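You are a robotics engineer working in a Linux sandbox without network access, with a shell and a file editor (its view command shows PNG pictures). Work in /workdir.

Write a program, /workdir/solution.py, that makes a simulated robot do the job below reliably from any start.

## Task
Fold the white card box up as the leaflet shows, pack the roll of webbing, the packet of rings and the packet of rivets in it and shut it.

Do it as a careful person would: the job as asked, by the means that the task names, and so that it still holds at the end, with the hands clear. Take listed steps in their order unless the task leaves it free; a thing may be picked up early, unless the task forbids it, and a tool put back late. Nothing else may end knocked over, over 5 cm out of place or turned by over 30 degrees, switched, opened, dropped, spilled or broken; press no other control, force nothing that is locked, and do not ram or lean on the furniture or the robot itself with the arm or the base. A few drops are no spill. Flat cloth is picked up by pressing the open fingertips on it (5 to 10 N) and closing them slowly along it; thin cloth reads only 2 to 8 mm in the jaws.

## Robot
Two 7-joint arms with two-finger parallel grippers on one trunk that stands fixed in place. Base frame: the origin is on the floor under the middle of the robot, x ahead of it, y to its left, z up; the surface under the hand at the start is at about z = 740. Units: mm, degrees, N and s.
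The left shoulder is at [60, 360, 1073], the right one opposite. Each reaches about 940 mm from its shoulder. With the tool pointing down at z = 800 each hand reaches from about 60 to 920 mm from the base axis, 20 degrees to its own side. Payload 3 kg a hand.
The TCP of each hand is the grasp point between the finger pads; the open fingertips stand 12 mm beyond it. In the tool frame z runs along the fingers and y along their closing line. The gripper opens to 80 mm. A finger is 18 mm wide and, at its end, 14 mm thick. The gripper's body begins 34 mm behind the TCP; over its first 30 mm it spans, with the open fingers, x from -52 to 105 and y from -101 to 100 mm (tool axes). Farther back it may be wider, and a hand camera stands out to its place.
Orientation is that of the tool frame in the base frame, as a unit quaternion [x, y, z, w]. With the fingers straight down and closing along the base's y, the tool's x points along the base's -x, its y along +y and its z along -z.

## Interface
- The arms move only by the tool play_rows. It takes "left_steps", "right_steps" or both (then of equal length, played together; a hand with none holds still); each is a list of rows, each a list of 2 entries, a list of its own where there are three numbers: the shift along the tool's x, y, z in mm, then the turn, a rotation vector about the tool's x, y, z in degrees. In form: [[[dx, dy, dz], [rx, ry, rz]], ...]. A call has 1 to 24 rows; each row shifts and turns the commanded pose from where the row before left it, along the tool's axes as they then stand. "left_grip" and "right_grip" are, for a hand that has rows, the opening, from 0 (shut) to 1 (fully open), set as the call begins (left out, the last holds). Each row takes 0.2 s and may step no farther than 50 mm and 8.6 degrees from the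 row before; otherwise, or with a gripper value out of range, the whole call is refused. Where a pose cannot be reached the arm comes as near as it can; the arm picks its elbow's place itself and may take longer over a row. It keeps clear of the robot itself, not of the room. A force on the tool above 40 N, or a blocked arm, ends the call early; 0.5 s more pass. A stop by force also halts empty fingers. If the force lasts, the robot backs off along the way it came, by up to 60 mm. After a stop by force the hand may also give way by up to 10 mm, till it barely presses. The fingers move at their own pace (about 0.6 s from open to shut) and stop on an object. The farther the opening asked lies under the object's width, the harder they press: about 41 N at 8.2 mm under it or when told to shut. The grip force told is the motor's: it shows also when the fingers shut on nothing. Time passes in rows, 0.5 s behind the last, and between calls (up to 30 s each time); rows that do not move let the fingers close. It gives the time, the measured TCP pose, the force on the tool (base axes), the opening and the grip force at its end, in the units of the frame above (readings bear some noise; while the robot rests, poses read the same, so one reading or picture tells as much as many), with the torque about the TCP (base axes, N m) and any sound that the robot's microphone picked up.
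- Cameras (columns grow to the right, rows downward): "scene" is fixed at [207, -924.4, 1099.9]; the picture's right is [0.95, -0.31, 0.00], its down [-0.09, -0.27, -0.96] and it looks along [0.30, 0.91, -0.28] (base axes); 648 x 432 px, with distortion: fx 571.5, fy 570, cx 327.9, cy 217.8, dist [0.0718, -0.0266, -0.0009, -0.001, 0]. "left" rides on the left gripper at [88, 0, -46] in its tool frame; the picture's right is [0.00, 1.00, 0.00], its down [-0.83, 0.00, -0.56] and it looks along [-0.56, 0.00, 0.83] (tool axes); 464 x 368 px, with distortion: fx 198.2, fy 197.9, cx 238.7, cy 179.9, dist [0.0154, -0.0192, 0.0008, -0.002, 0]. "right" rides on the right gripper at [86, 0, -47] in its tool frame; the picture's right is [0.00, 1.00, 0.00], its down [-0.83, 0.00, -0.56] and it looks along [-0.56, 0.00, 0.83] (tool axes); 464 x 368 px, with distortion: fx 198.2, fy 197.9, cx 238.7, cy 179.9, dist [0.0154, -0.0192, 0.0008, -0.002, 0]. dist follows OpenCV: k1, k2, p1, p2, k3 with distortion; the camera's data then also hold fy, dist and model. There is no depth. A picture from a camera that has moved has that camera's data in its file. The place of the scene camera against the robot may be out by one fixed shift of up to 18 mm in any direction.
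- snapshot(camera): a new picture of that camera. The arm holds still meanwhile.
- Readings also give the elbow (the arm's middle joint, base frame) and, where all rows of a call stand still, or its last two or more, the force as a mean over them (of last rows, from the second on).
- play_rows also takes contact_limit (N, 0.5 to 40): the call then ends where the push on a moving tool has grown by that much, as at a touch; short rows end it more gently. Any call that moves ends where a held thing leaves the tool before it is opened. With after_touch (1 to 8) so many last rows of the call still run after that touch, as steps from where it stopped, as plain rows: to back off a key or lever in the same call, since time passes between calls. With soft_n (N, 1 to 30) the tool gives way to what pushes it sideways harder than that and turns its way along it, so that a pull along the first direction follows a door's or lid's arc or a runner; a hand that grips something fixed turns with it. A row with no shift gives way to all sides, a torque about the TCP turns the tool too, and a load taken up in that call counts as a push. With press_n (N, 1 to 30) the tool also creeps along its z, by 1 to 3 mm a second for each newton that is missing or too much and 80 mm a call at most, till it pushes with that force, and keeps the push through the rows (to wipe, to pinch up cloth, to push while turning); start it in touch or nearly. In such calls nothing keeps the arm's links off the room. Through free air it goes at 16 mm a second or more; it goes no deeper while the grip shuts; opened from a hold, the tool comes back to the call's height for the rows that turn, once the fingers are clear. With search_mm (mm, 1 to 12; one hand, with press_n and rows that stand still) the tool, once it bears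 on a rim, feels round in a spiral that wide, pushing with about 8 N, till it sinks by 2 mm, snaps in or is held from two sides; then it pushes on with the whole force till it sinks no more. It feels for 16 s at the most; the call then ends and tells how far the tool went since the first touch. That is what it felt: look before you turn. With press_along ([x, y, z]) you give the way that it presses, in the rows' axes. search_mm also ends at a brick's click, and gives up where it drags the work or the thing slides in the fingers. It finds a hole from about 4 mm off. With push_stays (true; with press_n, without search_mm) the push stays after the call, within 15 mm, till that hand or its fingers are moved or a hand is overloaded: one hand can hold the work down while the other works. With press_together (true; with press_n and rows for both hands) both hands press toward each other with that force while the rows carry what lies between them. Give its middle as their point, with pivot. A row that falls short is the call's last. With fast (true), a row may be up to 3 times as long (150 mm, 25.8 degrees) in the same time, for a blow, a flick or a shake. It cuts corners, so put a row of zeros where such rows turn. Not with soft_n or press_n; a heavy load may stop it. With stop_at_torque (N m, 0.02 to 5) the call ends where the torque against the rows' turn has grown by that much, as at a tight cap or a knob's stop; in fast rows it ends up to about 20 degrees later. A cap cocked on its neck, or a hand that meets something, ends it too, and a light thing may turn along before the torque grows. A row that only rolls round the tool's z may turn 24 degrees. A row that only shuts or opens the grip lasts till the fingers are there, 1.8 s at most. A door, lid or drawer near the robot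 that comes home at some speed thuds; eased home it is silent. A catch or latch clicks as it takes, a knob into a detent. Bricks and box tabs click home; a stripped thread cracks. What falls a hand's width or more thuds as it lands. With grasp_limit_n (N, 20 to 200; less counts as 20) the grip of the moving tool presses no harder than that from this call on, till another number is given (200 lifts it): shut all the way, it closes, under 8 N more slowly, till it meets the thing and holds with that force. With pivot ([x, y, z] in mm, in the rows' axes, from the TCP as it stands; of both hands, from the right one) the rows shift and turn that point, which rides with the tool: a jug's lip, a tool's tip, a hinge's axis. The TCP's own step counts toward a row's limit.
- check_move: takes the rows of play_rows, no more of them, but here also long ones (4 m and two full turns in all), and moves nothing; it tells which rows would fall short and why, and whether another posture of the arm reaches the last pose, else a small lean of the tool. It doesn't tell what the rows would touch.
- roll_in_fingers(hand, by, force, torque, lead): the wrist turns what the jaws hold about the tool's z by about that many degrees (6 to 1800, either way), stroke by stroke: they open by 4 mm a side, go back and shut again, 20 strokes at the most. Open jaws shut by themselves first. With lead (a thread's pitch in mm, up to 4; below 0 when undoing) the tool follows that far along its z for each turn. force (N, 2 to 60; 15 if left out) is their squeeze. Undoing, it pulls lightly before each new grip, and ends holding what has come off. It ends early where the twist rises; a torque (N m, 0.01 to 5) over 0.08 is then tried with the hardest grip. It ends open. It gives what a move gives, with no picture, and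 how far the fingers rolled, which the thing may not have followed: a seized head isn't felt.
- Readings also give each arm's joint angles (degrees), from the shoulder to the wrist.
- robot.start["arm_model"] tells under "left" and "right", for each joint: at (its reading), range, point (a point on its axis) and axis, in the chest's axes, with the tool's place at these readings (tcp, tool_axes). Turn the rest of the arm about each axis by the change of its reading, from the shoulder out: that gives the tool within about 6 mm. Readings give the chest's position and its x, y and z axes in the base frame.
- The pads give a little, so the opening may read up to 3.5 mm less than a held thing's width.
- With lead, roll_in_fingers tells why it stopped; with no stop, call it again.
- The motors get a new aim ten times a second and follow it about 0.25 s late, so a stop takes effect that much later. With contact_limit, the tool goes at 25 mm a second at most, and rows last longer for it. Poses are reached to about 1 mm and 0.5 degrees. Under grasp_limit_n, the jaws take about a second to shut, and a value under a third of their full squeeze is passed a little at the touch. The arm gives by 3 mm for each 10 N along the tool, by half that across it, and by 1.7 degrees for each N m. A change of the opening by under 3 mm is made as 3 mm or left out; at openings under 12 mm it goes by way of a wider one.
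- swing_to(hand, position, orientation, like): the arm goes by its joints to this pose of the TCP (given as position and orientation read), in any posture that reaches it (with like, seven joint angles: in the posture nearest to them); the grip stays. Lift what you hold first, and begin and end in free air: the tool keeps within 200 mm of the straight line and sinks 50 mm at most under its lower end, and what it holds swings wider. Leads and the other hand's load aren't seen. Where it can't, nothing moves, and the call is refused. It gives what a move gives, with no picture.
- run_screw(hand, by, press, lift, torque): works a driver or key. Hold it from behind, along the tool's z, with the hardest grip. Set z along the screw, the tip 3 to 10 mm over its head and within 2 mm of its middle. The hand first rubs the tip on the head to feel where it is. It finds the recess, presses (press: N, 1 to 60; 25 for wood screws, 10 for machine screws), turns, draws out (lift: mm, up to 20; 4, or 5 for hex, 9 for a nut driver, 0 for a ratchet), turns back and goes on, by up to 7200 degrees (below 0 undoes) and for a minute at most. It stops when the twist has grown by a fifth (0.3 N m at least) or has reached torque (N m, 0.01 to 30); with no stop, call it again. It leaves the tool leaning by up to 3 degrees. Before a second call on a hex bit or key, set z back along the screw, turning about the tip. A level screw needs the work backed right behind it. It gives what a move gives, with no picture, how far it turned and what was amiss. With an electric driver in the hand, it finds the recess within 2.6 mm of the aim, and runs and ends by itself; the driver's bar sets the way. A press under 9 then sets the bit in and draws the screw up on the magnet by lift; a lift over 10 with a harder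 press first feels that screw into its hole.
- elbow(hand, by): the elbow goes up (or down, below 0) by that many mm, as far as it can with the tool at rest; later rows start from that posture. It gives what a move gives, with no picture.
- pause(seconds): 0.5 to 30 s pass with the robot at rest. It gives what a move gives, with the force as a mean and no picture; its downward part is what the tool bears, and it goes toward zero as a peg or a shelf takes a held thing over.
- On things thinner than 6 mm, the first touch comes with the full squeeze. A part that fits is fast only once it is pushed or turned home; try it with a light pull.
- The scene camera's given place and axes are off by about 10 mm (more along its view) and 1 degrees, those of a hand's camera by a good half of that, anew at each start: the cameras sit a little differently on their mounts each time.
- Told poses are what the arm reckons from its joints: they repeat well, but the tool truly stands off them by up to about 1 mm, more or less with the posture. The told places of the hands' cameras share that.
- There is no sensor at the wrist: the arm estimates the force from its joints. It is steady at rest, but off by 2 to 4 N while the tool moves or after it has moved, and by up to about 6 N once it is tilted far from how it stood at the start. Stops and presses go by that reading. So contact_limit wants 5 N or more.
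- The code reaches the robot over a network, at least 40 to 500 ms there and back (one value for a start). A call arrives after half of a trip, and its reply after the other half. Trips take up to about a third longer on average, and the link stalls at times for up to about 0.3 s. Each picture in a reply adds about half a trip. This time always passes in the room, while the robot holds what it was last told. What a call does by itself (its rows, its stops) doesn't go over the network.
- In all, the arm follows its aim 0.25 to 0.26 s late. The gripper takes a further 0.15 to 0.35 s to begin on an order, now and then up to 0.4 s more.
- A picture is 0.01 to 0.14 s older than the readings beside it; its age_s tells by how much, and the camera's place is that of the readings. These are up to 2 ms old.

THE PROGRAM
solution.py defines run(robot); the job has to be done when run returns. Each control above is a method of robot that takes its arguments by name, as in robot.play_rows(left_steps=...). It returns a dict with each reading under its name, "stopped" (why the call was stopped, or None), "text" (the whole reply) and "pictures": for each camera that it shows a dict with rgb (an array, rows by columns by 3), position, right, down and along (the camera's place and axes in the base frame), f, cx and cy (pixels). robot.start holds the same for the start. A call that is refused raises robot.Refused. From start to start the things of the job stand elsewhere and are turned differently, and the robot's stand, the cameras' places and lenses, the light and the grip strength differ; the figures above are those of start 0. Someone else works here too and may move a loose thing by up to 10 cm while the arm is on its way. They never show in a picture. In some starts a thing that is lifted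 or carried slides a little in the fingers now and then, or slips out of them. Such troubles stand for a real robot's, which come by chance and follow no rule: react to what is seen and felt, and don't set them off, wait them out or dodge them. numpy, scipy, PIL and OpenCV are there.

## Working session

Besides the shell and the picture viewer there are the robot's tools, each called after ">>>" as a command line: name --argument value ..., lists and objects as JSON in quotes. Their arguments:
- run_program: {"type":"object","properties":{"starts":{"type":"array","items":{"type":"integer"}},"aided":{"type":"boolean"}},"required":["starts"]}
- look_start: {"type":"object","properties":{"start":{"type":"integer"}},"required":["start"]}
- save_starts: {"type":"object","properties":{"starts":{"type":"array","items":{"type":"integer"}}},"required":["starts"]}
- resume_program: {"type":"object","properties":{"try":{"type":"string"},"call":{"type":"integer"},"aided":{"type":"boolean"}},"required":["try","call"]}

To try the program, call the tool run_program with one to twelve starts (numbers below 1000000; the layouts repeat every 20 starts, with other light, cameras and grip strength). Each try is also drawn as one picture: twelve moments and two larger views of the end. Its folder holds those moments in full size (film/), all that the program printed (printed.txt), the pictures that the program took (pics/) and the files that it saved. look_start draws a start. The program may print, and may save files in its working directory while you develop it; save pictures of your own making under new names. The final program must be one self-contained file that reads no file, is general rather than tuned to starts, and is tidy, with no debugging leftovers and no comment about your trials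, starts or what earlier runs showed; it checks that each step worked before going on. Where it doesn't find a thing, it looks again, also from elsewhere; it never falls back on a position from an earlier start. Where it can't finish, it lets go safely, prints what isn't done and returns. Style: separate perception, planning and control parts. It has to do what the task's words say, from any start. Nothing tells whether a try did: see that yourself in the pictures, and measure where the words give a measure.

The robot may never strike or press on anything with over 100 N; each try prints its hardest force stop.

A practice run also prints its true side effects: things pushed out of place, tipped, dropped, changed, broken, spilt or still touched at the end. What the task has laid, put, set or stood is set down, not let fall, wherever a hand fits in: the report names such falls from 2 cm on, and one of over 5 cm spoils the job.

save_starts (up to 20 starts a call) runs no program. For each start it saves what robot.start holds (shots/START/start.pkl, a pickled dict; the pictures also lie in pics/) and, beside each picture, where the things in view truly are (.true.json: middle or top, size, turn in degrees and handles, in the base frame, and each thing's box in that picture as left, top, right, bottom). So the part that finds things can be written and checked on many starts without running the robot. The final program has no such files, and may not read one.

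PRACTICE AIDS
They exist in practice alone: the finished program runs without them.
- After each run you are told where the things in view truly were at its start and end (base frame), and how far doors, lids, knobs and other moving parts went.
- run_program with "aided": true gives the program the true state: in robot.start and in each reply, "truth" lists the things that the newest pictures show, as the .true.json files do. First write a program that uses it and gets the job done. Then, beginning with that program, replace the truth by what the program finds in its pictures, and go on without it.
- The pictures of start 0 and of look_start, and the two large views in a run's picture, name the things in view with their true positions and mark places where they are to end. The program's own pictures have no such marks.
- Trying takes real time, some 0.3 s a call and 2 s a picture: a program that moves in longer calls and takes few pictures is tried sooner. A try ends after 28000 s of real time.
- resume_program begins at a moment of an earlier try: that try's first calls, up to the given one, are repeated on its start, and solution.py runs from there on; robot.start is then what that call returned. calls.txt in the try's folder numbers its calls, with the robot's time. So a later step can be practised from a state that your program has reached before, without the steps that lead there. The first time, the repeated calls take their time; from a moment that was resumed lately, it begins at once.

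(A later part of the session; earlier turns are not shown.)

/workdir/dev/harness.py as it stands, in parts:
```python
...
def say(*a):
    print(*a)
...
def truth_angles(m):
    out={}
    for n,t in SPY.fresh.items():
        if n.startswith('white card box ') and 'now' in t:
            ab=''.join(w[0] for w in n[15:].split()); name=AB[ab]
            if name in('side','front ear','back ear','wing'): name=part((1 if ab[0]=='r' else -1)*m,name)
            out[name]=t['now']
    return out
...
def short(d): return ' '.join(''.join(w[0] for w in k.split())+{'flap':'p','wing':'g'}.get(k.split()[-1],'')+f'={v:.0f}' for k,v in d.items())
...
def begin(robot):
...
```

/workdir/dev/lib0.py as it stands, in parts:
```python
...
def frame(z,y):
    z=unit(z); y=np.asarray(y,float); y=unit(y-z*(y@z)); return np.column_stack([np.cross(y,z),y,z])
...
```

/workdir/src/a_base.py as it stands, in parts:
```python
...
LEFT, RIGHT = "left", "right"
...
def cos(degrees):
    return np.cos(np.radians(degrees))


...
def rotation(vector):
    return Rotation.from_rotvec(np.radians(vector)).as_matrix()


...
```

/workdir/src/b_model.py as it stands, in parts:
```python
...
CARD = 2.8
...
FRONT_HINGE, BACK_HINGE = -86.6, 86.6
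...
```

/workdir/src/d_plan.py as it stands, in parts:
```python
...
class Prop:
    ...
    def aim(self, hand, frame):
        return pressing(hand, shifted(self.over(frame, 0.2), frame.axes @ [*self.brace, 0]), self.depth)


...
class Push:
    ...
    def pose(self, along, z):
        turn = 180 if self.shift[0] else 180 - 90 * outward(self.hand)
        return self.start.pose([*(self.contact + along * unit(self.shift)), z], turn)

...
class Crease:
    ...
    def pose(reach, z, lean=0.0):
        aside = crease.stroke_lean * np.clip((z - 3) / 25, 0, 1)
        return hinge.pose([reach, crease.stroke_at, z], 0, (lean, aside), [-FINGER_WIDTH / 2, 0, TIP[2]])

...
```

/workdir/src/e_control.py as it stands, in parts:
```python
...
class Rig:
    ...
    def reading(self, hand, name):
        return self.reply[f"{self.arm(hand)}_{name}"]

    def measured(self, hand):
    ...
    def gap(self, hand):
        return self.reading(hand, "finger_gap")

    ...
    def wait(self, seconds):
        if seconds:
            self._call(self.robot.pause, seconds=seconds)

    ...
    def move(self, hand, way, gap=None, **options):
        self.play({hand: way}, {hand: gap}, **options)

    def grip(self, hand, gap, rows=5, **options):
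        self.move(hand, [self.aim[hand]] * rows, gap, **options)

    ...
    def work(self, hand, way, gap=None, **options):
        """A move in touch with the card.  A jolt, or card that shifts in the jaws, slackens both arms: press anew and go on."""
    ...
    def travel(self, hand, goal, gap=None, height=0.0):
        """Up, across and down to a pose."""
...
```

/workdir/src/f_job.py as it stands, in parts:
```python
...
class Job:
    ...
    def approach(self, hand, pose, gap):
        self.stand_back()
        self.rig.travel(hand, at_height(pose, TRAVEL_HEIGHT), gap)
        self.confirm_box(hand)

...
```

```bash
cd /workdir; cp -r src src_final_0100
cat src/e_control.py; cat dev/build.sh dev/d1.py
```

```text
# ======================================================================================
# Control
# ======================================================================================

class Stopped(Trouble):
    """A move ended early; `rest` holds, for each hand, the poses that it did not reach."""

    def __init__(self, reason, rest):
        super().__init__(reason)
        self.rest = rest


class Rig:
    """The two arms and their cameras, in the work frame."""

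    def __init__(self, robot):
        self.robot = robot
        self.reply = robot.start
        self.mirror = 1
        self.mounts = {hand: np.zeros(7) for hand in HANDS}
        self.aim = {hand: np.r_[0, 0, 0, 180.0, 0, 0] for hand in HANDS}
        self.bearing_down = {}
        self.inexact = set()
        self.clicks = 0
        self.headroom = TRAVEL_HEIGHT
        self._lose_aim(HANDS)

    # ---- readings

    def arm(self, hand):
        return hand if self.mirror > 0 else other(hand)

    @property
    def flip(self):
        return np.diag([1.0, self.mirror, 1.0])

    def reading(self, hand, name):
        return self.reply[f"{self.arm(hand)}_{name}"]

    def measured(self, hand):
        place = self.flip @ self.reading(hand, "position") - [0, 0, TABLE_Z]
        axes = self.flip @ Rotation.from_quat(self.reading(hand, "orientation")).as_matrix() @ self.flip
        back = -axes[:, 2]
        slant = np.hypot(*back[:2])
        lean = back[:2] / max(slant, 1e-9) * np.degrees(np.arctan2(slant, back[2]))
        turn = bearing(rotation([-lean[1], lean[0], 0]).T @ axes[:, 0])
        return np.r_[place, self.aim[hand][3] + wrap(turn - self.aim[hand][3]), lean]

    def lag(self, hand):
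        """How far the hand stands off its aim: the arm is a spring, so this tells what it meets."""
        return (self.measured(hand) - self.aim[hand])[:3]

    def load(self, hand):
        return self.reading(hand, "wrist_force")[2]

    def gap(self, hand):
        return self.reading(hand, "finger_gap")

    def holds_something(self, hand):
        return self.gap(hand) > 10 and self.reading(hand, "gripper_force") > 10

    def lowest_tip(self, hand):
        pose = self.measured(hand)
        return min(tool_point(pose, np.array([x, y, 12.0]))[2] for x in (-9, 9) for y in (-14, 14))

    def look(self, hand):
        arm = self.arm(hand)
        picture = self._ask(self.robot.snapshot, camera=arm)["pictures"][arm]
        return View(picture, self.measured(hand), self.gap(hand), self.mirror, self.mounts[arm])

    def mirror_frame(self):
        self.mirror = -self.mirror
        self.aim = {hand: self.aim[other(hand)] * [1, -1, 1, -1, 1, -1] + [0, 0, 0, 360, 0, 0] for hand in HANDS}
        self.inexact = {other(hand) for hand in self.inexact}

    # ---- moving

    def _lose_aim(self, hands):
        self.inexact |= set(hands)
        for hand in hands:
            self.aim[hand] = self.measured(hand)

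    def _ask(self, method, **arguments):
        try:
            reply = method(**arguments)
        except self.robot.Refused as refusal:
            raise Trouble(f"refused: {refusal}") from refusal
        self.clicks += sum(line.count("click") for line in reply["text"].splitlines() if "heard" in line)
        return reply

    def _call(self, method, **arguments):
        self.reply = self._ask(method, **arguments)

    def wait(self, seconds):
        if seconds:
            self._call(self.robot.pause, seconds=seconds)

    def _swing(self, hand, like):
        pose = self.aim[hand]
        self._call(self.robot.swing_to, hand=self.arm(hand), like=[float(angle) for angle in like],
                   position=(self.flip @ pose[:3] + [0, 0, TABLE_Z]).tolist(),
                   orientation=Rotation.from_matrix(self.flip @ attitude(pose) @ self.flip).as_quat().tolist())
        self.inexact.discard(hand)

    def fix_aim(self, hand):
        """Rows are relative; after a stop, tell the arm its pose outright so that both agree on it."""
        if hand in self.inexact:
            self._swing(hand, self.reading(hand, "joint angles"))

    def straighten(self, hand):
        """An elbow that has wandered sideways would bring the forearms together: stand it upright again."""
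        for _ in range(3):
            joints = self.reading(hand, "joint angles")
            self._swing(hand, [0, joints[1], 0, joints[3], 0, joints[5], 0])
            if abs(self.reading(hand, "joint angles")[4]) < 8:
                break

    def spread_elbow(self, hand, drop):
        """Swing the elbow out and down, which turns the forearm away from the other hand."""
        joints = np.array(self.reading(hand, "joint angles"))
        self._swing(hand, joints + (20 - joints[2]) * np.array([-1, 0, 1, 0, 0, 0, 0]))
        self._call(self.robot.elbow, hand=self.arm(hand), by=-drop)
        self._swing(hand, self.reading(hand, "joint angles"))

    def _rows(self, start, poses):
        rows = []
        for pose in poses:
            axes = attitude(start)
            turn = Rotation.from_matrix(self.flip @ axes.T @ attitude(pose) @ self.flip).as_rotvec(degrees=True)
            rows.append([(self.flip @ axes.T @ (pose - start)[:3]).tolist(), turn.tolist()])
            start = pose
        return rows

    def play(self, ways, gaps=None, mm=40.0, degrees=8.3, **options):
        """Take the hands through their poses together; raises Stopped where that ends early."""
        dense = densify([[self.aim[hand], *way] for hand, way in ways.items()], mm, degrees)
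        dense = densify([[self.aim[hand], *(uncramped(hand, pose) for pose in way)] for hand, way in zip(ways, dense)], 48, 8.9)
        ways = dict(zip(ways, dense))
        for first in range(0, dense.shape[1], 24):
            arguments = dict(options)
            for hand, way in ways.items():
                arguments[self.arm(hand) + "_steps"] = self._rows(self.aim[hand], way[first:first + 24])
                if (gaps or {}).get(hand) is not None:
                    arguments[self.arm(hand) + "_grip"] = float(np.clip(gaps[hand] / WIDE_OPEN, 0, 1))
            self._call(self.robot.play_rows, **arguments)
            for hand, way in ways.items():
                self.aim[hand] = way[first:first + 24][-1]
            short = re.search(r".*short by.*", self.reply["text"])
            if self.reply["stopped"] or short:
                reason = str(self.reply["stopped"] or short.group())
                self._lose_aim(HANDS if self.reply["stopped"] else ways)
                row = re.search(r"row (\d+)", reason)
                done = first + (int(row.group(1)) - 1 if row else 0)
                raise Stopped(reason, {hand: way[done:] for hand, way in ways.items()})

    def move(self, hand, way, gap=None, **options):
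        self.play({hand: way}, {hand: gap}, **options)

    def grip(self, hand, gap, rows=5, **options):
        self.move(hand, [self.aim[hand]] * rows, gap, **options)

    @contextmanager
    def pinching(self, hand, name, force, opening):
        """Hold a panel by its faces, and let go of it whatever happens."""
        try:
            self.work(hand, [self.aim[hand]] * 6, 0, grasp_limit_n=force)
            if not 0.8 < self.gap(hand) < 6:
                raise Trouble(f"the fingers missed the {name}")
            yield
        finally:
            self.grip(hand, opening, grasp_limit_n=200)

    def work(self, hand, way, gap=None, **options):
        """A move in touch with the card.  A jolt, or card that shifts in the jaws, slackens both arms: press anew and go on."""
        holder, jolts = other(hand), 0.0
        while True:
            try:
                if jolts and holder in self.bearing_down:
                    self.move(holder, [self.bearing_down[holder]], mm=2)
                return self.move(hand, way, gap, **options)
            except Stopped as stop:
                way = stop.rest.get(hand, way)
                jolts += 0.4 if "left the tool" in str(stop) else 1
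                if jolts >= 3:
                    raise

    def touch(self, hand, way, force, gap=None):
        """Move gently till something is met; tells whether it was."""
        try:
            self.move(hand, way, gap, mm=3, contact_limit=force)
        except Stopped:
            return True
        return False

    def skim(self, hand, pose_at, floor, height):
        """Bring the fingertips down to this height over the floor, as measured.  Gives the aim that it took."""
        aim = height
        for _ in range(6):
            self.work(hand, [pose_at(aim)], mm=0.5)
            excess = self.lowest_tip(hand) - floor - height
            if excess < 0.1:
                break
            aim -= min(0.6, excess + 0.2)
        return aim

    def travel(self, hand, goal, gap=None, height=0.0):
        """Up, across and down to a pose."""
        height = max(height, self.headroom)
        if hand in self.inexact:
            self.move(hand, [at_height(self.aim[hand], max(height, self.aim[hand][2]))])
            self.fix_aim(hand)
        start = self.aim[hand]
        if gap is not None or not np.allclose(start, goal, atol=0.01):
            self.move(hand, [at_height(start, max(height, start[2])), at_height(goal, max(height, goal[2])), goal], gap)

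    def bear_down(self, hand, prop, frame):
        """Press the fingertips on the card and leave them there."""
        if prop.elbow_drop:
            self.travel(hand, at_height(prop.over(frame, 0), TRAVEL_HEIGHT), prop.gap)
            self.spread_elbow(hand, prop.elbow_drop)
        self.travel(hand, prop.over(frame, 6), prop.gap)
        self.bearing_down[hand] = prop.aim(hand, frame)
        self.work(hand, [prop.over(frame, 0.5), self.bearing_down[hand]], mm=2)
        if not 0.25 * prop.depth < self.lag(hand)[2] < prop.depth + 5:
            raise Trouble("the fingers do not bear on the card")

    def let_up(self, hand):
        """Back out along the fingers."""
        self.bearing_down.pop(hand, None)
        return shifted(self.aim[hand], -14 * attitude(self.aim[hand])[:, 2])

    def lift_off(self, hand):
        """Back out and rise.  A hand that leans toward the robot stands up on the way, or the arm would fold into itself."""
        clear = self.let_up(hand)
        if self.aim[hand][2] < TRAVEL_HEIGHT - 1:
            top = at_height(clear, max(TRAVEL_HEIGHT, clear[2]))
            self.work(hand, [clear, leant(top, [max(0, -top[4]), 0])])

    def unfold(self, hand):
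        """Free an arm that has come too near the robot's body."""
        self.move(hand, [leant(self.aim[hand], 12 * unit(self.aim[hand][:2] - SHOULDER[hand]))])
#!/bin/bash
# build.sh [driver.py [checkpoint.pkl [first step]]]
cd /workdir; cat src/[a-g]_*.py > solution.py
if [ -n "$1" ]; then cat dev/harness.py dev/dl.py >> solution.py
 if [ -n "$2" ]; then python3 - "$2" >> solution.py <<'P'
import sys,pickle,zlib,base64,re
c=pickle.load(open(sys.argv[1],'rb')); c['n']=int(re.findall(r'c(\d+)\.pkl',sys.argv[1])[0])
print('STATE=',base64.b64encode(zlib.compress(pickle.dumps(c))))
P
 fi
 [ -n "$3" ] && echo "FIRST=$3" >> solution.py
 cat dev/$1 >> solution.py
else grep -v -E '^ *(note|peek|fine)\(' solution.py > s.tmp; mv s.tmp solution.py
fi
python3 -m py_compile solution.py
PEEK=0
def run(robot):
    j=begin(robot); plan=steps(j)
    for name,action in plan[globals().get('FIRST',0):]:
        note('==',name); t=time.time()
        try: action()
        except (GiveUp,Trouble) as e: say('END',name,type(e).__name__,e); break
        if name.startswith('finding'): checkpoint(j); f=j.box.frame; note('found',np.array([f.x,f.y,f.yaw]),[(w.x,w.y,w.yaw) for w in j.stations.values()],'mirror',j.rig.mirror)
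    else: say('DONE')
    j.withdraw()
```

```bash
cd /workdir; cat src/c_percept.py; ls dev; cat dev/harness.py 2>/dev/null
```

```text
# ======================================================================================
# Perception
# ======================================================================================

USUAL_WOOD = np.array([0.23, -0.33, 4.7])
CARD_HUE = np.array([-0.2, 0.3])
SHADOW = -0.45


class View:
    """A hand camera's picture, freed of lens distortion, with the camera placed in the work frame.

    `mount` holds the camera's shift (mm) and turn (degrees) against its told place, in its own
    axes, and how far bright things bloom in its pictures (pixels).
    """

    def __init__(self, picture, hand_pose, gap, mirror, mount):
        flip = np.array([1.0, mirror, 1.0])
        self.told_place = (np.asarray(picture["position"]) - [0, 0, TABLE_Z]) * flip
        self.told_axes = np.array([picture[k] for k in ("right", "down", "along")]).T * flip[:, None]
        self.mount = mount
        self.hand_pose = hand_pose
        self.focus = np.array([picture["f"], picture.get("fy", picture["f"])])
        self.centre = np.array([picture["cx"], picture["cy"]])
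        lens = np.array([[self.focus[0], 0, self.centre[0]], [0, self.focus[1], self.centre[1]], [0, 0, 1]])
        self.shape = picture["rgb"].shape[:2]
        maps = cv2.initUndistortRectifyMap(lens, np.asarray(picture.get("dist", np.zeros(5)), float), None, lens,
                                           self.shape[::-1], cv2.CV_32FC1)
        self.rgb = cv2.remap(picture["rgb"].astype(np.float32), *maps, cv2.INTER_CUBIC).clip(0, 255)
        inside = cv2.remap(np.ones(self.shape, np.uint8), *maps, cv2.INTER_NEAREST)
        inside = cv2.erode(inside, np.ones((7, 7), np.uint8), borderValue=0)
        self.usable = (inside > 0) & ~self._own_hand(hand_pose, gap)
        self._colours()

    def _own_hand(self, pose, gap):
        half = gap / 2
        pieces = [[(x, s * y, z) for x in (-10, 10) for y, z in ((half - 2, 13), (half + 15, 13), (half - 2, -34), (half + 29, -34))]
                  for s in (-1, 1)]
        pieces.append([(x, y, -34) for x in (-30, 33) for y in (-100, 100)])
        mask = np.zeros(self.shape, np.uint8)
        for piece in pieces:
            pixels = self.project(pose[:3] + np.array(piece) @ attitude(pose).T)
            cv2.fillConvexPoly(mask, cv2.convexHull(pixels.round().astype(np.int32)), 1)
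        return cv2.dilate(mask, np.ones((31, 31), np.uint8)) > 0

    def _colours(self):
        """Hue and brightness against the table's wood, which takes out the camera's colour cast."""
        red, green, blue = np.log(cv2.GaussianBlur(self.rgb, (0, 0), 0.7) + 4).transpose(2, 0, 1)
        colour = np.dstack([red - green, blue - green, green])
        woody = self.usable & (abs(colour[..., 0] - 0.25) < 0.15) & (abs(colour[..., 1] + 0.38) < 0.17) & (green > 3.8)
        colour -= np.median(colour[woody], axis=0) if woody.sum() > 1000 else USUAL_WOOD
        self.hue, self.light = colour[..., :2], colour[..., 2]
        toward_card = self.hue @ CARD_HUE / (CARD_HUE @ CARD_HUE)
        off_line = np.linalg.norm(self.hue - toward_card.clip(0, 1.3)[..., None] * CARD_HUE, axis=2)
        self.card = toward_card.clip(0, 1) * (off_line < 0.15) * (self.light > SHADOW)
        self.wood = (np.linalg.norm(self.hue / [0.09, 0.14], axis=2) < 1) & (self.light > -0.9)

    def mirror(self):
        self.told_place = self.told_place * [1, -1, 1]
        self.told_axes = self.told_axes * [[1], [-1], [1]]

    def camera(self, mount=None):
        mount = self.mount if mount is None else mount
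        return self.told_place + self.told_axes @ mount[:3], self.told_axes @ rotation(mount[3:6])

    def project(self, points, mount=None):
        place, axes = self.camera(mount)
        local = (np.asarray(points, float) - place) @ axes
        return local[..., :2] / np.maximum(local[..., 2:], 5.0) * self.focus + self.centre

    def rays(self, pixels):
        return np.c_[(np.asarray(pixels, float) - self.centre) / self.focus, np.ones(len(pixels))] @ self.camera()[1].T

    def on_plane(self, pixels, z):
        place, rays = self.camera()[0], self.rays(pixels)
        return place + rays * ((z - place[2]) / np.minimum(rays[:, 2], -0.05))[:, None]

    def cover(self, slabs):
        """Which pixels the given convex slabs hide."""
        mask = np.zeros(self.shape, np.uint8)
        for corners in slabs:
            pixels = self.project(corners.reshape(-1, 3)).clip(-2e4, 2e4)
            cv2.fillConvexPoly(mask, cv2.convexHull((pixels * 16).round().astype(np.int32)), 1, shift=4)
        return mask


def sample(image, pixels, order=1):
    return ndimage.map_coordinates(image, [pixels[..., 1], pixels[..., 0]], order=order,
                                   output=np.float32 if order else None)


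def edge_points(outline, spacing=5.0):
    """Points along the edges of a panel's two faces, and the edges' directions there."""
    points, tangents = [], []
    corners = np.array(outline, float)
    for a, b in zip(corners, np.roll(corners, -1, axis=0)):
        length = np.linalg.norm(b - a)
        for along in np.arange(3.0, length - 2.0, spacing):
            for z in (0.0, CARD):
                points.append([*(a + (b - a) * along / length), z])
                tangents.append([*(b - a) / length, 0.0])
    return np.array(points), np.array(tangents)


EDGES = {name: edge_points(panel.outline) for name, panel in PANELS.items()}
EDGE_PANEL = np.concatenate([[name] * len(points) for name, (points, _) in EDGES.items()])


def bounding_planes(name):
    """The outward normals and offsets of a flat panel's surfaces, and which are white: cut edges are brown."""
    corners = np.array(PANELS[name].outline, float)
    middles = (corners + np.roll(corners, -1, axis=0)) / 2
    normals = np.array([unit(side[::-1] * [1, -1]) for side in middles - corners])
    normals *= np.sign(((middles - corners.mean(axis=0)) * normals).sum(axis=1))[:, None]
    creased = [any(cv2.pointPolygonTest(np.float32(panel.outline), tuple(middle), True) > -0.3
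                   for neighbour, panel in PANELS.items() if neighbour != name and "tab" not in neighbour) for middle in middles]
    return (np.vstack([np.c_[normals, np.zeros(len(normals))], [0, 0, -1], [0, 0, 1]]),
            np.r_[(middles * normals).sum(axis=1), 0, CARD], np.array(creased + [True, True]))


PLANES = {name: bounding_planes(name) for name in PANELS}


def shows_white(view, box, pixels):
    """Whether the rays through these pixels meet a white surface of the box first."""
    place, rays, placed = view.camera()[0], view.rays(pixels), box.placements()
    nearest, white = np.full(len(rays), np.inf), np.zeros(len(rays), bool)
    for name, (normals, offsets, colours) in PLANES.items():
        turn, shift = placed[name]
        normals = normals @ turn.T
        slope = normals @ rays.T + 1e-12
        reach = (offsets + normals @ (shift - place))[:, None] / slope
        entries = np.where(slope < 0, reach, -np.inf)
        entry = entries.max(axis=0)
        hit = (entry < np.where(slope > 0, reach, np.inf).min(axis=0)) & (entry < nearest)
        nearest[hit], white[hit] = entry[hit], colours[entries[:, hit].argmax(axis=0)]
    return white


def placed_edges(box):
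    placed = box.placements()
    points = np.vstack([EDGES[name][0] @ placed[name][0].T + placed[name][1] for name in PANELS])
    tangents = np.vstack([EDGES[name][1] @ placed[name][0].T for name in PANELS])
    return points, tangents


@dataclass
class Matches:
    """Points of the box's outline in a view, and where the picture has that outline."""
    view: View
    index: np.ndarray
    normals: np.ndarray
    found: np.ndarray
    expected: int

    def errors(self, points, mount):
        return ((self.view.project(points[self.index], mount) - self.found) * self.normals).sum(axis=1) + mount[6]


def match_outline(view, box, reach, panels=PANELS):
    """Look, within `reach` pixels, for the places where the white of these panels should end."""
    index = np.flatnonzero(np.isin(EDGE_PANEL, list(panels)))
    points, tangents = (values[index] for values in placed_edges(box))
    pixels = view.project(points)
    along = view.project(points + tangents) - pixels
    size = np.linalg.norm(along, axis=1)
    normals = along[:, ::-1] * [1, -1] / np.maximum(size, 1e-6)[:, None]
    white = np.array([shows_white(view, box, pixels + distance * normals) for distance in (-2.2, -1.2, -0.3, 0.3, 1.2, 2.2)])
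    backward = white[3]
    normals[backward] *= -1
    white[:, backward] = white[::-1, backward]
    keep = white[:3].all(axis=0) & ~white[3:5].any(axis=0) & (size > 0.15)
    for distance in (-reach, reach):
        keep &= sample(view.usable, pixels + distance * normals, 0)
    index, pixels, normals = index[keep], pixels[keep], normals[keep]

    steps = np.arange(-reach - 1.0, reach + 1.01, 0.5)
    profile = sample(view.rgb[..., 2], pixels[:, None] + steps[:, None] * normals[:, None])
    drop = profile[:, :-3] - profile[:, 3:]
    best = drop[:, 1:-1].argmax(axis=1) + 1
    rows = np.arange(len(index))
    before, peak, after = (drop[rows, best + k] for k in (-1, 0, 1))
    offset = steps[best] + 0.75 + 0.25 * (after - before) / np.maximum(2 * peak - before - after, 1e-3)
    good = (peak > 0.14 * profile[rows, best]) & (peak >= before) & (peak >= after)
    good &= sample(view.card, pixels + (offset - 2.5)[:, None] * normals) > 0.4
    found = pixels + offset[:, None] * normals
    lit = sample(view.light, pixels - 2.5 * normals) > SHADOW
    return Matches(view, index[good], normals[good], found[good], int((lit | good).sum()))


def fit_box(views, box, creases=(), panels=PANELS, mounts=(), reaches=(6, 3, 2)):
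    """Fit the box's place, the named creases and the given camera mounts to its outline.

    The mounts are changed in place.  Gives the box and the share of its outline that agrees.
    """
    def unpack(values):
        fitted = Box(Frame(*values[:3]), {**box.angles, **dict(zip(creases, values[3:]))})
        return fitted, {id(m): v for m, v in zip(mounts, values[3 + len(creases):].reshape(-1, 7))}

    def errors(values):
        fitted, trial = unpack(values)
        points = placed_edges(fitted)[0]
        return np.concatenate([m.errors(points, trial.get(id(m.view.mount), m.view.mount)) for m in matches])

    values = np.r_[box.frame.x, box.frame.y, box.frame.yaw, [box.angle(c) for c in creases], np.ravel(mounts)]
    prior = np.r_[values[:3 + len(creases)], np.zeros(7 * len(mounts))]
    spread = np.r_[20, 20, 10, [10] * len(creases), [6, 6, 6, 0.6, 0.6, 0.6, 0.3] * len(mounts)]
    for reach in reaches:
        matches = [match_outline(view, unpack(values)[0], reach, panels) for view in views]
        if sum(len(m.index) for m in matches) < 20:
            return box, 0.0

        def cost(trial, scale=reach / 4):
            error = errors(trial)
            return np.r_[np.sign(error) * scale * np.sqrt(np.log1p((error / scale) ** 2)), (trial - prior) / spread]

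        values = least_squares(cost, values, x_scale=spread, max_nfev=12).x
        for mount in mounts:
            mount[:] = unpack(values)[1][id(mount)]
    return unpack(values)[0], float((abs(errors(values)) < 1.0).sum() / sum(m.expected for m in matches))


class TableMap:
    """The table from above in square cells: where card, bare wood and other things were seen."""
    CELL = 4.0
    LOW, HIGH = np.array([60.0, -800.0]), np.array([1160.0, 800.0])

    def __init__(self, views):
        xs, ys = (np.arange(a, b, self.CELL) for a, b in zip(self.LOW, self.HIGH))
        self.points = np.stack(np.meshgrid(xs, ys, [0.0], indexing="ij"), axis=-1)[:, :, 0]
        seen, card = np.zeros((2, len(xs), len(ys)), np.float32)
        self.wood = np.zeros(seen.shape, bool)
        for view in views:
            pixels = view.project(self.points)
            usable = sample(view.usable, pixels, 0)
            seen += usable
            card += usable * sample(view.card, pixels)
            self.wood |= usable & sample(view.wood, pixels, 0)
        self.seen = seen > 0
        self.card = card / np.maximum(seen, 1)

    def cells(self, points):
        """Columns and rows, as OpenCV counts them, of points on the table."""
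        return ((np.asarray(points)[..., :2] - self.LOW) / self.CELL)[..., ::-1]

    def footprint(self, bodies):
        mask = np.zeros(self.wood.shape, np.uint8)
        for corners in bodies:
            cells = self.cells(np.reshape(corners, (-1, np.shape(corners)[-1])))
            cv2.fillConvexPoly(mask, cv2.convexHull((cells * 16).round().astype(np.int32)), 1, shift=4)
        return mask > 0


def find_box(views, angles=None, yaws=range(0, 360, 4)):
    """Search the whole table for the box; its place is then good to about a centimetre."""
    table = TableMap(views)
    half = 90
    evidence = np.pad((table.card - 0.5) * table.seen, half).astype(np.float32)
    best = (-np.inf, None)
    for yaw in yaws:
        shape = np.zeros((2 * half + 1, 2 * half + 1), np.uint8)
        for corners in Box(Frame(0, 0, yaw), angles or {}).slabs().values():
            cells = corners.reshape(-1, 3)[:, 1::-1] / table.CELL + half
            cv2.fillConvexPoly(shape, cv2.convexHull(cells.round().astype(np.int32)), 1)
        rim = cv2.dilate(shape, np.ones((9, 9), np.uint8)) - shape
        score = cv2.matchTemplate(evidence, (shape / shape.sum() - rim / rim.sum()).astype(np.float32), cv2.TM_CCORR)
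        cell = np.unravel_index(score.argmax(), score.shape)
        best = max(best, (score[cell], Frame(*table.points[cell][:2], wrap(yaw))), key=lambda pair: pair[0])
    return Box(best[1], angles or {}) if best[0] > 0.5 else None


def family(names):
    """The named panels and all that hang on them."""
    found = list(names)
    for name, panel in PANELS.items():
        if panel.parent in found and name not in found:
            found.append(name)
    return found


def best_guess(view, box, guesses):
    """The box with that set of crease angles which best explains both the white area and the cut edges."""
    evidence = (view.card - 0.5) * view.usable

    def score(bent):
        edges = match_outline(view, bent, 2, family(guesses[0]))
        return (evidence * view.cover(bent.slabs().values())).sum() + 3 * len(edges.index) - edges.expected

    return max((box.bent(guess) for guess in guesses), key=score)


def track_box(view, box, unknowns):
    """The box, followed from where it was last known, or None.  Each unknown lists guesses at some creases' angles."""
    changed = list({name: None for guesses in unknowns for name in guesses[0]})
    steady = [name for name in PANELS if name not in family(changed)]
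    fitted, agreed = fit_box([view], box, panels=steady, reaches=(10, 5, 3))
    if agreed < 0.5:
        found = find_box([view], box.angles, box.frame.yaw + np.arange(-48, 49, 4))
        if found:
            fitted, agreed = fit_box([view], found, panels=steady, reaches=(14, 8, 5, 3))
    if agreed < 0.5:
        return None
    for guesses in unknowns:
        fitted = best_guess(view, fitted, guesses)
    return fit_box([view], fitted, creases=changed, reaches=(4, 2))[0]


def fit_shut(view, box):
    """The box as it lies, if the view shows it with its lid down; shutting may have pushed it forward."""
    shut = box.bent(SHUT)
    nearest, _ = max((fit_box([view], replace(shut, frame=shut.frame.carry(Frame(0, shift))), reaches=(4, 2))
                      for shift in range(-20, 6, 5)), key=lambda fit: fit[1])
    fitted, agreed = fit_box([view], nearest, creases=LID_CREASES, reaches=(3, 2))
    note('fit_shut', agreed, [round(fitted.angle(k), 1) for k in LID_CREASES])
    return fitted if agreed > 0.6 and sum(map(fitted.angle, LID_CREASES)) > 177 else None


@dataclass(frozen=True)
class Sighting:
    """One of the goods as it lies: `goods` has the size it shows that way up."""
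    goods: Goods
    frame: Frame
    misfit: float

    def corners(self):
        return self.frame.to_work(self.goods.corners())


def ways_up(goods):
    on_edge = replace(goods, width=goods.height, height=goods.width, round=False)
    return (goods, on_edge) if goods.round else (goods, on_edge, replace(on_edge, length=goods.width, height=goods.length))


def colour_masks(view, goods):
    """The pixels of the thing's colour, and these with the ones that glare has washed out."""
    hue = np.array(goods.hue)
    strength = view.hue @ hue / (hue @ hue)
    off_hue = np.linalg.norm(view.hue - strength[..., None] * hue, axis=2)
    greenish = hue[0] < 0
    lit = view.light > (-1.0 if greenish else -1.8)
    colour = lit & (strength > (0.55 if greenish else 0.3)) & (off_hue < 0.3)
    across = CARD_HUE[::-1] * [1, -1]
    return [colour, colour | (lit & (view.hue @ across / (hue @ across) > 0.15))]


def rides_along(goods, before, after):
    """Whether the thing between the fingers has kept its place in the picture while the hand moved."""
    near = before.cover([before.hand_pose[:3] + goods.corners() * [1.6, 1.6, 3] - [0, 0, 40]]) > 0
    first, second = (colour_masks(view, goods)[0] & near for view in (before, after))
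    note('rides', round((first & second).sum() / max(1, (first | second).sum()), 2), first.sum())
    return (first & second).sum() > 0.72 * max(200, (first | second).sum())


def coloured_patches(view, goods):
    """Whole patches of the thing's colour, with the white label on them."""
    masks = colour_masks(view, goods)
    colour = masks[0]
    if not goods.round:
        _, labels, stats, _ = cv2.connectedComponentsWithStats((view.card > 0.45).astype(np.uint8), connectivity=4)
        label_size = 1.4 * goods.length * view.focus[0] / (view.camera()[0][2] - goods.height)
        masks[0] = colour | (stats[:, 2:4].max(axis=1) < label_size)[labels]
    border = cv2.dilate((~view.usable).astype(np.uint8), np.ones((3, 3), np.uint8)) > 0
    for mask in masks:
        mask = cv2.morphologyEx((mask & view.usable).astype(np.uint8), cv2.MORPH_CLOSE, np.ones((5, 5), np.uint8))
        _, labels, stats, _ = cv2.connectedComponentsWithStats(mask)
        for label in np.flatnonzero((stats[:, 4] > 60) & (stats[:, 4] < 25000)):
            patch = labels == label
            if (patch & border).sum() <= 3 and colour[patch].mean() > 0.06:
                yield patch


def find_goods(view, goods, floor=0.0):
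    """The patch of the thing's colour that has its shape, or None."""
    directions = np.array([(cos(a), sin(a)) for a in range(0, 360, 10)])
    best = None
    for patch in coloured_patches(view, goods):
        hull = cv2.convexHull(np.argwhere(patch)[:, ::-1].astype(np.float32))[:, 0]
        outline = view.on_plane(hull, floor + goods.height)[:, :2]
        if not 0.6 * goods.length < np.linalg.norm(np.ptp(outline, axis=0)) < 3 * goods.length:
            continue
        reach = (hull @ directions.T).max(axis=0)
        scale = np.linalg.norm(view.camera()[0] - np.r_[outline.mean(axis=0), floor]) / view.focus[0]
        for rank, shape in enumerate(ways_up(goods)):
            def errors(values):
                corners = Frame(*values[:3]).to_work(shape.corners()) + [0, 0, floor]
                return np.r_[(view.project(corners) @ directions.T).max(axis=0) + values[3] - reach, values[3]]

            for yaw in (0,) if shape.round else (0, 60, 120):
                fit = least_squares(errors, [*outline.mean(axis=0), yaw, 0], loss="soft_l1", max_nfev=20)
                misfit = np.sqrt(np.mean(fit.fun ** 2)) * scale + (0.8 if rank else 0.0)
                if misfit < 1.5 + scale and (best is None or misfit < best.misfit):
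                    best = Sighting(shape, Frame(*fit.x[:3]), misfit)
    return best
arm.py
build.sh
cam.py
colstat.py
d1.py
d2.py
d3.py
d4.py
dl.py
e1.py
e10.py
e11.py
e12.py
e13.py
e3.py
e4.py
e5.py
e6.py
e7.py
e8.py
e9.py
e9a.py
e_catch.py
e_latch.py
e_latch2.py
e_rest.py
e_unfold.py
feas.py
feas2.py
feas3.py
final_0100.py
fl.sh
geo.py
harness.py
lg.sh
lib0.py
lib1.py
mk.sh
ops.py
pt.py
s1.py
sites.py
sub.py
t1.py
t2.py
t3.py
t4.py
t5.py
t6.py
t7.py
vw.py


# ---- development harness
import pickle, time
np.set_printoptions(precision=1, suppress=True, linewidth=200)
AB={'ls':'side','rs':'side','lfe':'front ear','rfe':'front ear','lbe':'back ear','rbe':'back ear','llw':'wing','rlw':'wing','fw':'front wall','wt':'rim','iw':'inner wall','bw':'back wall','l':'lid','lf':'flap'}
class Spy:
    def __init__(s,robot): s.r=robot; s.start=robot.start; s.Refused=robot.Refused; s.n=0; s.T={}; s.fresh={}; s.pic=None; s.note(robot.start); s.log=open('log.txt','w'); s.tr=open('trace.txt','w'); s.old={}
    def note(s,rep):
        t=rep.get('truth')
        if t:
            s.fresh={x['name']:x for x in (t.get('things',t) if isinstance(t,dict) else t)}; s.T.update(s.fresh)
    def __getattr__(s,k):
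        def call(**a):
            rep=getattr(s.r,k)(**a); s.n+=1; s.note(rep)
            if 'left_elbow' in rep:
                import traceback; st=[f.name for f in traceback.extract_stack() if f.name not in('call','_call','_ask','play','move','<lambda>','persist','<module>','run','run_path','_run_code','_run_module_code','_run_module_as_main','succeeds')]
                print(s.n,k,'/'.join(st[-2:]),*[f"| {h[0]} p{np.round(rep[h+'_position']).astype(int)-[0,0,740]} q{np.round(rep[h+'_joint angles']).astype(int)} e{np.round(rep[h+'_elbow']).astype(int)-[0,0,740]}" for h in HANDS],file=s.tr,flush=True)
            if k=='snapshot': s.pic=rep['pictures'][a['camera']]
            if rep.get('stopped') and 'contact_limit' not in a or 'short by' in rep['text']:
                import traceback; st=[f.name for f in traceback.extract_stack() if f.name not in('call','_call','_ask','play','move','<lambda>','persist','<module>','run','run_path','_run_code','_run_module_code','_run_module_as_main')]
                m=re.search(r'.*short by.*',rep['text']); say(f'[{s.n}] STOP',st[-3:],str(rep['stopped'] or m.group())[:140])
            for l in rep['text'].splitlines():
                if 'leant' in l or 'thud' in l: say(f'[{s.n}]',l)
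            return rep
        return call
def say(*a):
    print(*a)
def note(*a):
    print(f'[{SPY.n}]',*a,file=SPY.log,flush=True)
def truth_angles(m):
    out={}
    for n,t in SPY.fresh.items():
        if n.startswith('white card box ') and 'now' in t:
            ab=''.join(w[0] for w in n[15:].split()); name=AB[ab]
            if name in('side','front ear','back ear','wing'): name=part((1 if ab[0]=='r' else -1)*m,name)
            out[name]=t['now']
    return out
def truth_frame(m):
    t=SPY.fresh.get('white card box')
    return t and Frame(t['centre'][0],t['centre'][1]*m,wrap(t['yaw']*m,180))
def short(d): return ' '.join(''.join(w[0] for w in k.split())+{'flap':'p','wing':'g'}.get(k.split()[-1],'')+f'={v:.0f}' for k,v in d.items())
def peek(tag=''):
    if not globals().get('PEEK',1): return
    SPY.snapshot(camera='scene'); a={k:round(v) for k,v in truth_angles(JOB.rig.mirror).items()}; f=truth_frame(JOB.rig.mirror)
    note('  peek',tag,short({k:v for k,v in a.items() if SPY.old.get(k,0)!=v}),f and f'box {f.x:.0f} {f.y:.0f} {f.yaw:.0f}',*[f'{h[0]} lag{JOB.rig.lag(h)} F{np.array(JOB.rig.reading(h,"wrist_force"))}' for h in HANDS if JOB.rig.aim[h][2]<100]); SPY.old.update(a)
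_look=Rig.look
def look(s,hand):
    v=_look(s,hand); a=s.arm(hand)
    pickle.dump(dict(pic=SPY.pic,pose=s.measured(hand),gap=s.gap(hand),mirror=s.mirror,arm=a,mount=s.mounts[a].copy(),truth=SPY.fresh,angles=truth_angles(s.mirror),
                     box=JOB.box and (JOB.box.frame.x,JOB.box.frame.y,JOB.box.frame.yaw,JOB.box.angles)),open(f'v{SPY.n:03d}.pkl','wb'))
    return v
Rig.look=look
_inspect=Job.inspect
def inspect(s,*a,**k):
    before=s.box.angles; old=dict(SPY.old); v=_inspect(s,*a,**k); f=s.box.frame; t=truth_frame(s.rig.mirror); A=truth_angles(s.rig.mirror); SPY.old.update({k:round(v) for k,v in A.items()})
    note(f'inspect t={s.rig.reply["time"]:.0f} box {f.x:.1f} {f.y:.1f} {f.yaw:.1f}',t and f'err {f.x-t.x:.1f} {f.y-t.y:.1f} {f.yaw-t.yaw:.1f}','| est',short({k:v for k,v in s.box.angles.items() if before.get(k)!=v}),'| true',short({k:v for k,v in A.items() if abs(v-old.get(k,0))>1.5}))
    if s.packed: note('    goods',*[f'{g.name[-6:]} {s.box.frame.to_local(p.frame.origin)[:2]} {wrap(p.frame.yaw-f.yaw,180):.0f} h{p.goods.height} m{p.misfit:.1f}' for g,p in s.places.items()])
    checkpoint(s); return v
Job.inspect=inspect
def checkpoint(s):
    pickle.dump(dict(mirror=s.rig.mirror,mounts=s.rig.mounts,aim=s.rig.aim,packed=[GOODS.index(g) for g in s.packed],box=(s.box.frame.x,s.box.frame.y,s.box.frame.yaw,s.box.angles),
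        loose={GOODS.index(g):(v.frame.x,v.frame.y,v.frame.yaw) for g,v in s.places.items()},
        site=s.site and (s.site._room.clip(-120,250).astype(np.float16),s.site._support.clip(-120,250).astype(np.float16))),open(f'c{SPY.n:03d}.pkl','wb'))
def begin(robot):
    global SPY,JOB
    SPY=Spy(robot)
    if 'left_position' not in robot.start: SPY.start=robot.pause(seconds=.5)
    JOB=j=Job(SPY)
    if 'STATE' in globals():
        import base64,zlib; c=pickle.loads(zlib.decompress(base64.b64decode(STATE))); SPY.n=c['n']
        j.rig.mirror=c['mirror']; j.rig.mounts=c['mounts']; j.rig.aim=c['aim']; j.rig.inexact=set(); j.box=Box(Frame(*c['box'][:3]),c['box'][3])
        j.packed={GOODS[i] for i in c.get('packed',[])}
        j.places={GOODS[i]:Sighting(GOODS[i],Frame(*v),1) for i,v in c['loose'].items()}
        j.site=Site.__new__(Site); j.site.map=TableMap([]); j.site._room,j.site._support=[x.astype(float) for x in c['site']]; j.stations=choose_stations(j.site)
        if 'left_position' not in robot.start: SPY.n+=1
    return j
```

```bash
cd /workdir; cat dev/dl.py dev/d4.py dev/lg.sh dev/geo.py | head -120; ls runs | grep -E '^(099|10[0-7])' | tr '\n' ' '; for d in runs/099_start0 runs/101_start8; do echo; echo $d; grep -n -E '==|inspect' $d/log.txt | cut -c1-170 | sed -n 1,60p; done
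```

```text
def fine(tag=''):
    rig=JOB.rig; SPY.snapshot(camera='scene'); a=truth_angles(rig.mirror); f,r,i=[a.get(k,np.nan) for k in('front wall','rim','inner wall')]
    t=51*heading(f)+7*heading(f+r)+53*heading(f+r+i); b=SPY.fresh.get('white card box',{})
    note(f'{tag:14s} fw {f:.1f} r {r:.1f} iw {i:.1f} tab {-t[0]:.1f} {t[1]+1.4:.1f} s {a.get("near side",0):.0f} {a.get("far side",0):.0f} tilt {b.get("tilt")} gap {rig.gap(RIGHT)} g {rig.reading(RIGHT,"gripper_force")} clicks {rig.clicks}',
         *[f'{h[0]} lag{rig.lag(h)} F{np.array(rig.reading(h,"wrist_force"))}' for h in HANDS if rig.aim[h][2]<100])
PEEK=0
def run(robot):
    j=begin(robot); plan=steps(j)
    for name,action in plan[globals().get('FIRST',0):globals().get('LAST',9)]:
        note('==',name)
        try: action()
        except (GiveUp,Trouble) as e: say('END',name,type(e).__name__,e); break
    else: say('DONE')
#!/bin/bash
cd /workdir; for d in $(ls -d runs/* | tail -${1:-1}); do echo "== $d"; grep -v -e straighten -e '  ->' $d/log.txt; done
def _mir(poly): return [(-x,y) for x,y in poly][::-1]
def _sym(half): return half+_mir(half)
PANELS={}  # name: parent, hinge point, axis, outline
PANELS['base']=(None,(0,0),(1,0),_sym([(91.5,-87),(91.5,86)]))
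PANELS['fw']=('base',(0,-87),(-1,0),_sym([(93,-138),(93,-87)]))
PANELS['wt']=('fw',(0,-138),(-1,0),_sym([(90,-145),(90,-138)]))
PANELS['iw']=('wt',(0,-145),(-1,0),_sym([(86,-195),(88,-145)]))
PANELS['bw']=('base',(0,86),(1,0),_sym([(93,86),(93,137)]))
PANELS['l']=('bw',(0,137),(1,0),_sym([(87,137),(87,300)]))
PANELS['lf']=('l',(0,300),(1,0),_sym([(85,300),(75,342)]))
for _s,_n in((1,'r'),(-1,'l')):
    _f=(lambda p:p) if _s>0 else _mir
    PANELS[_n+'s']=('base',(_s*91.5,0),(0,-_s),_f([(91.5,-83),(143.5,-83),(143.5,83),(91.5,83)]))
    PANELS[_n+'fe']=(_n+'s',(0,-83),(-1,0),_f([(94,-143),(132,-143),(143,-123),(143,-83),(94,-83)]))
    PANELS[_n+'be']=(_n+'s',(0,83),(1,0),_f([(94,83),(143,83),(143,119),(132,139),(94,139)]))
    PANELS[_n+'lw']=('l',(_s*87,0),(0,-_s),_f([(87,143),(105,149),(120,165),(129,187),(129,275),(87,292)]))
def place(ang):
    "rotation and shift of every panel, from flat card coordinates to the box frame"
    T={}
    for n,(par,h,ax,poly) in PANELS.items():
        if par is None: T[n]=(np.eye(3),np.zeros(3)); continue
        R=rotv(np.r_[ax,0]*ang.get(n,0.)); h=np.r_[h,1.4]; Rp,tp=T[par]
        T[n]=(Rp@R,Rp@(h-R@h)+tp)
    return T
def _fill(poly,step=3):
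    import cv2
    P=np.array(poly,np.float32); lo,hi=P.min(0),P.max(0)
    pts=[(x,y) for x in np.arange(lo[0],hi[0],6) for y in np.arange(lo[1],hi[1],6) if cv2.pointPolygonTest(P,(float(x),float(y)),False)>0]
    for a,b in zip(P,np.roll(P,-1,0)): pts+=list(np.linspace(a,b,int(np.linalg.norm(b-a)/step)+2))
    return np.c_[np.array(pts),np.full(len(pts),1.4)]
CLOUD={n:_fill(v[3]) for n,v in PANELS.items()}
def parts(gap):
    w=gap/2
    return dict(body=((-32,-101,-125),(32,101,-34)),cam=((72,-13,-68),(105,13,-34)),plate=((-52,-16,-100),(-32,16,-58)),
                fp=((-9,w,-34),(9,w+14,12)),fm=((-9,-w-14,-34),(9,-w,12)))
def sdf(P,lo,hi):
    d=np.maximum(np.array(lo)-P,P-np.array(hi)); return np.linalg.norm(np.maximum(d,0),axis=-1)+np.minimum(d.max(-1),0)
def _edges(lo,hi):
    g=[np.linspace(a,b,max(2,int((b-a)/8))) for a,b in zip(lo,hi)]
    P=np.stack(np.meshgrid(*g,indexing='ij'),-1).reshape(-1,3); return P[sdf(P,lo,hi)>-1e-6]
_HP=np.vstack([_edges(*parts(0)[k]) for k in('body','cam','plate')])
def hands_gap(a,b):
    P=(a[:3]+_HP@att(a[3],a[4:]).T-b[:3])@att(b[3],b[4:])
    return min(sdf(P,*parts(0)[k]).min() for k in('body','cam','plate'))
def clear(q,gap,ang,B=None,lim=4):
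    B=B or Box(0,0,0); T=place(ang); R=att(q[3],q[4:]); out={}
    for n,(Rp,t) in T.items():
        P=((CLOUD[n]@Rp.T+t)@B.R.T+B.o-q[:3])@R
        for k,b in parts(gap).items():
            d=sdf(P,*b).min()-1.4
            if d<lim: out[k+'-'+n]=round(float(d),1)
    for k,b in parts(gap).items():
        d=(q[:3]+_edges(*b)@R.T)[:,2].min()
        if d<lim and k[0]!='f': out[k+'-table']=round(float(d),1)
    return out
_go=Rig.go
def _checked(s,L=None,F=None,mm=40,deg=8.3,**kw):
    W={h:s.dense(s.cmd[h],w if isinstance(w,list) else [w],mm,deg) if w is not None else [s.cmd[h]] for h,w in(('L',L),('F',F))}
    n=max(len(w) for w in W.values())
    d=min(hands_gap(W['L'][min(i,len(W['L'])-1)],W['F'][min(i,len(W['F'])-1)]) for i in range(n))
    if d<4: raise SystemExit(print('HANDS TOO CLOSE',d,kw.get('tag')))
    return _go(s,L,F,mm,deg,**kw)
Rig.go=_checked
099_start0 099_start1 099_start10 099_start16 099_start2 099_start3 099_start8 099_start9 100_start10 101_start11 101_start12 101_start14 101_start15 101_start17 101_start18 101_start8 101_start9 102_start8 103_start10 103_start13 103_start19 103_start4 103_start5 103_start6 103_start7 103_start9 104_start6 105_start13 106_start5 107_start4 
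runs/099_start0
1:[0] == finding the box
3:[20] == drawing the box within reach
7:[37] == folding the near side
11:[76] inspect t=176 box 496.3 -48.4 -1.2 err 0.3 0.6 -0.2 | est ns=92 nfe=-31 nbe=-27 | true ns=92 nbe=-26
12:[76] == folding the far side
17:[111] inspect t=285 box 467.5 -104.3 -10.5 err 0.5 0.7 0.5 | est fs=91 ffe=-27 fbe=-35 | true fs=92 ffe=-25 fbe=-29 ns=90 nfe=-31
18:[111] == turning the far front ear in
20:[129] inspect t=334 box 467.5 -103.7 -10.5 err 0.5 1.3 0.5 | est fs=89 ffe=88 | true fs=89 ffe=89
21:[129] == turning the far back ear in
23:[148] inspect t=384 box 466.7 -104.8 -10.6 err 0.7 1.2 0.4 | est fs=87 fbe=89 | true fs=87 fbe=89
24:[148] == turning the near front ear in
26:[166] inspect t=431 box 466.3 -104.3 -10.5 err 1.3 0.7 0.5 | est ns=89 nfe=88 | true nfe=89
27:[166] == turning the near back ear in
29:[184] inspect t=477 box 464.6 -105.2 -10.6 err 0.6 0.8 0.4 | est ns=89 nbe=89 | true nbe=89
30:[184] == locking the front wall
38:[239] inspect t=598 box 465.5 -103.6 -10.6 err 1.5 0.4 0.4 | est fw=89 r=81 iw=100 | true r=80 fs=89 iw=100 fw=90
39:[239] == folding the far wing
44:[273] inspect t=683 box 439.8 -102.6 -10.2 err -0.2 1.4 -0.2 | est fwg=85 | true fwg=85
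46:[293] inspect t=730 box 439.9 -102.3 -10.1 err -0.1 0.7 -0.1 | est fwg=95 | true fwg=96
47:[293] == folding the near wing
52:[331] inspect t=824 box 465.8 -102.8 -11.8 err 0.8 1.2 0.2 | est nwg=86 | true nwg=86
54:[353] inspect t=874 box 465.0 -103.2 -11.8 err 0.0 0.8 0.2 | est nwg=92 | true nwg=93
55:[353] == folding the flap
59:[379] inspect t=935 box 465.2 -104.6 -11.7 err 0.2 0.4 0.3 | est fp=75 | true fp=77
60:[379] == packing the roll of webbing
62:[399] inspect t=972 box 465.9 -105.0 -11.7 err 0.9 0.0 0.3 | est  | true 
66:[415] == packing the packet of rings
69:[435] == packing the packet of rivets
72:[451] == checking the packing
73:[455] == shutting the lid
75:[476] inspect t=1142 box 466.3 -104.9 -11.6 err 1.3 0.1 0.4 | est bw=16 l=3 | true bw=18

runs/101_start8
1:[0] == finding the box
3:[20] == drawing the box within reach
7:[37] == folding the near side
11:[74] inspect t=144 box 530.9 4.3 -20.9 err -1.1 0.3 0.1 | est ns=89 nfe=-28 nbe=-25 | true ns=89 nbe=-25 nfe=-28
12:[74] == folding the far side
17:[110] inspect t=233 box 492.1 -102.4 -10.9 err 1.1 1.6 0.1 | est fs=89 ffe=-23 fbe=-28 | true fs=89 ffe=-24 fbe=-27
18:[110] == turning the far front ear in
20:[128] inspect t=279 box 491.9 -102.1 -10.9 err 0.9 0.9 0.1 | est fs=87 ffe=88 | true fs=87 ffe=88
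21:[128] == turning the far back ear in
23:[147] inspect t=324 box 491.2 -103.0 -10.9 err 1.2 1.0 0.1 | est fs=86 fbe=87 | true fbe=86
24:[147] == turning the near front ear in
27:[174] inspect t=385 box 533.1 -102.9 -9.8 err 0.1 1.1 0.2 | est ns=87 nfe=87 | true nfe=87 ns=87
28:[174] == turning the near back ear in
30:[192] inspect t=427 box 532.4 -103.8 -9.8 err 0.4 1.2 0.2 | est ns=86 nbe=89 | true nbe=88
31:[192] == locking the front wall
59:[321] inspect t=669 box 534.9 -101.2 -9.4 err 1.9 0.8 0.6 | est fw=90 r=79 iw=100 | true r=78 fs=89 ffe=90 iw=101 fw=90 nfe=90 ns=89
60:[321] == folding the far wing
65:[356] inspect t=749 box 484.0 -104.5 -5.2 err -0.0 -0.5 -0.2 | est fwg=84 | true fwg=85
67:[377] inspect t=794 box 482.7 -103.5 -5.1 err -0.3 -0.5 -0.1 | est fwg=94 | true fwg=95
68:[377] == folding the near wing
73:[416] inspect t=882 box 531.8 -103.3 -11.6 err -0.2 -0.3 0.4 | est nwg=84 | true nwg=85
75:[439] inspect t=930 box 531.1 -103.4 -11.6 err 0.1 -0.4 0.4 | est nwg=94 | true nwg=95
76:[439] == folding the flap
80:[464] inspect t=985 box 530.0 -105.0 -11.6 err 0.0 0.0 0.4 | est fp=76 | true fp=76
81:[464] == packing the roll of webbing
85:[483] == packing the packet of rings
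87:[501] inspect t=1048 box 531.1 -103.9 -11.7 err 1.1 1.1 0.3 | est  | true 
91:[526] == packing the packet of rivets
94:[546] == checking the packing
95:[556] == shutting the lid
97:[577] inspect t=1198 box 531.5 -103.3 -11.6 err 1.5 0.7 0.4 | est bw=16 l=3 | true bw=18
```

```bash
cd /workdir; cat > dev/e_tip.py <<'EOF'
def tipped(frame, tilt, y=-82.5, z=26.0):
    place = np.array([BACK_HINGE, CARD/2]) + rotation([0,0,-tilt])[:2,:2] @ [y-BACK_HINGE, z-CARD/2]
    return frame.pose([0,*place],180,(0,tilt))
def pk(tag):
    rig=JOB.rig; SPY.snapshot(camera='scene'); a=truth_angles(rig.mirror); b=SPY.fresh.get('white card box',{}); F=SPY.fresh
    c=lambda n: F.get('white card box '+n,{}).get('centre')
    say(tag, short({k:a[k] for k in ('back wall','lid','flap','front wall','rim') if k in a}),'tilt',b.get('tilt'),'bw',c('back wall'),'lid',c('lid'),'gap',rig.gap(LEFT),'lag',(rig.measured(LEFT)-rig.aim[LEFT]),'F',rig.reading(LEFT,'wrist_force'),'q',np.round(rig.reading(LEFT,'joint angles')))
def run(robot):
    j=begin(robot); rig=j.rig; f=j.box.frame
    j.approach(LEFT,tipped(f,0),44)
    rig.travel(LEFT,tipped(f,0))
    rig.work(LEFT,[rig.aim[LEFT]]*6,0); pk('gripped')
    for t in (10,20,35,50,65,80,90):
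        t0=rig.aim[LEFT][5]/cos(f.yaw)
        rig.work(LEFT,[tipped(f,a) for a in np.linspace(t0,t,7)[1:]]); pk(t)
    rig.wait(4)
    for t in (70,55,46):
        t0=rig.aim[LEFT][5]/cos(f.yaw)
        rig.work(LEFT,[tipped(f,a) for a in np.linspace(t0,t,7)[1:]]); pk(t)
    rig.grip(LEFT,44); pk('open')
    rig.move(LEFT,[tipped(f,46,z=90)],mm=10); pk('out')
    rig.wait(20); pk('later')
EOF
bash dev/build.sh e_tip.py runs/099_start0/c239.pkl
```

```text
(no output)
```

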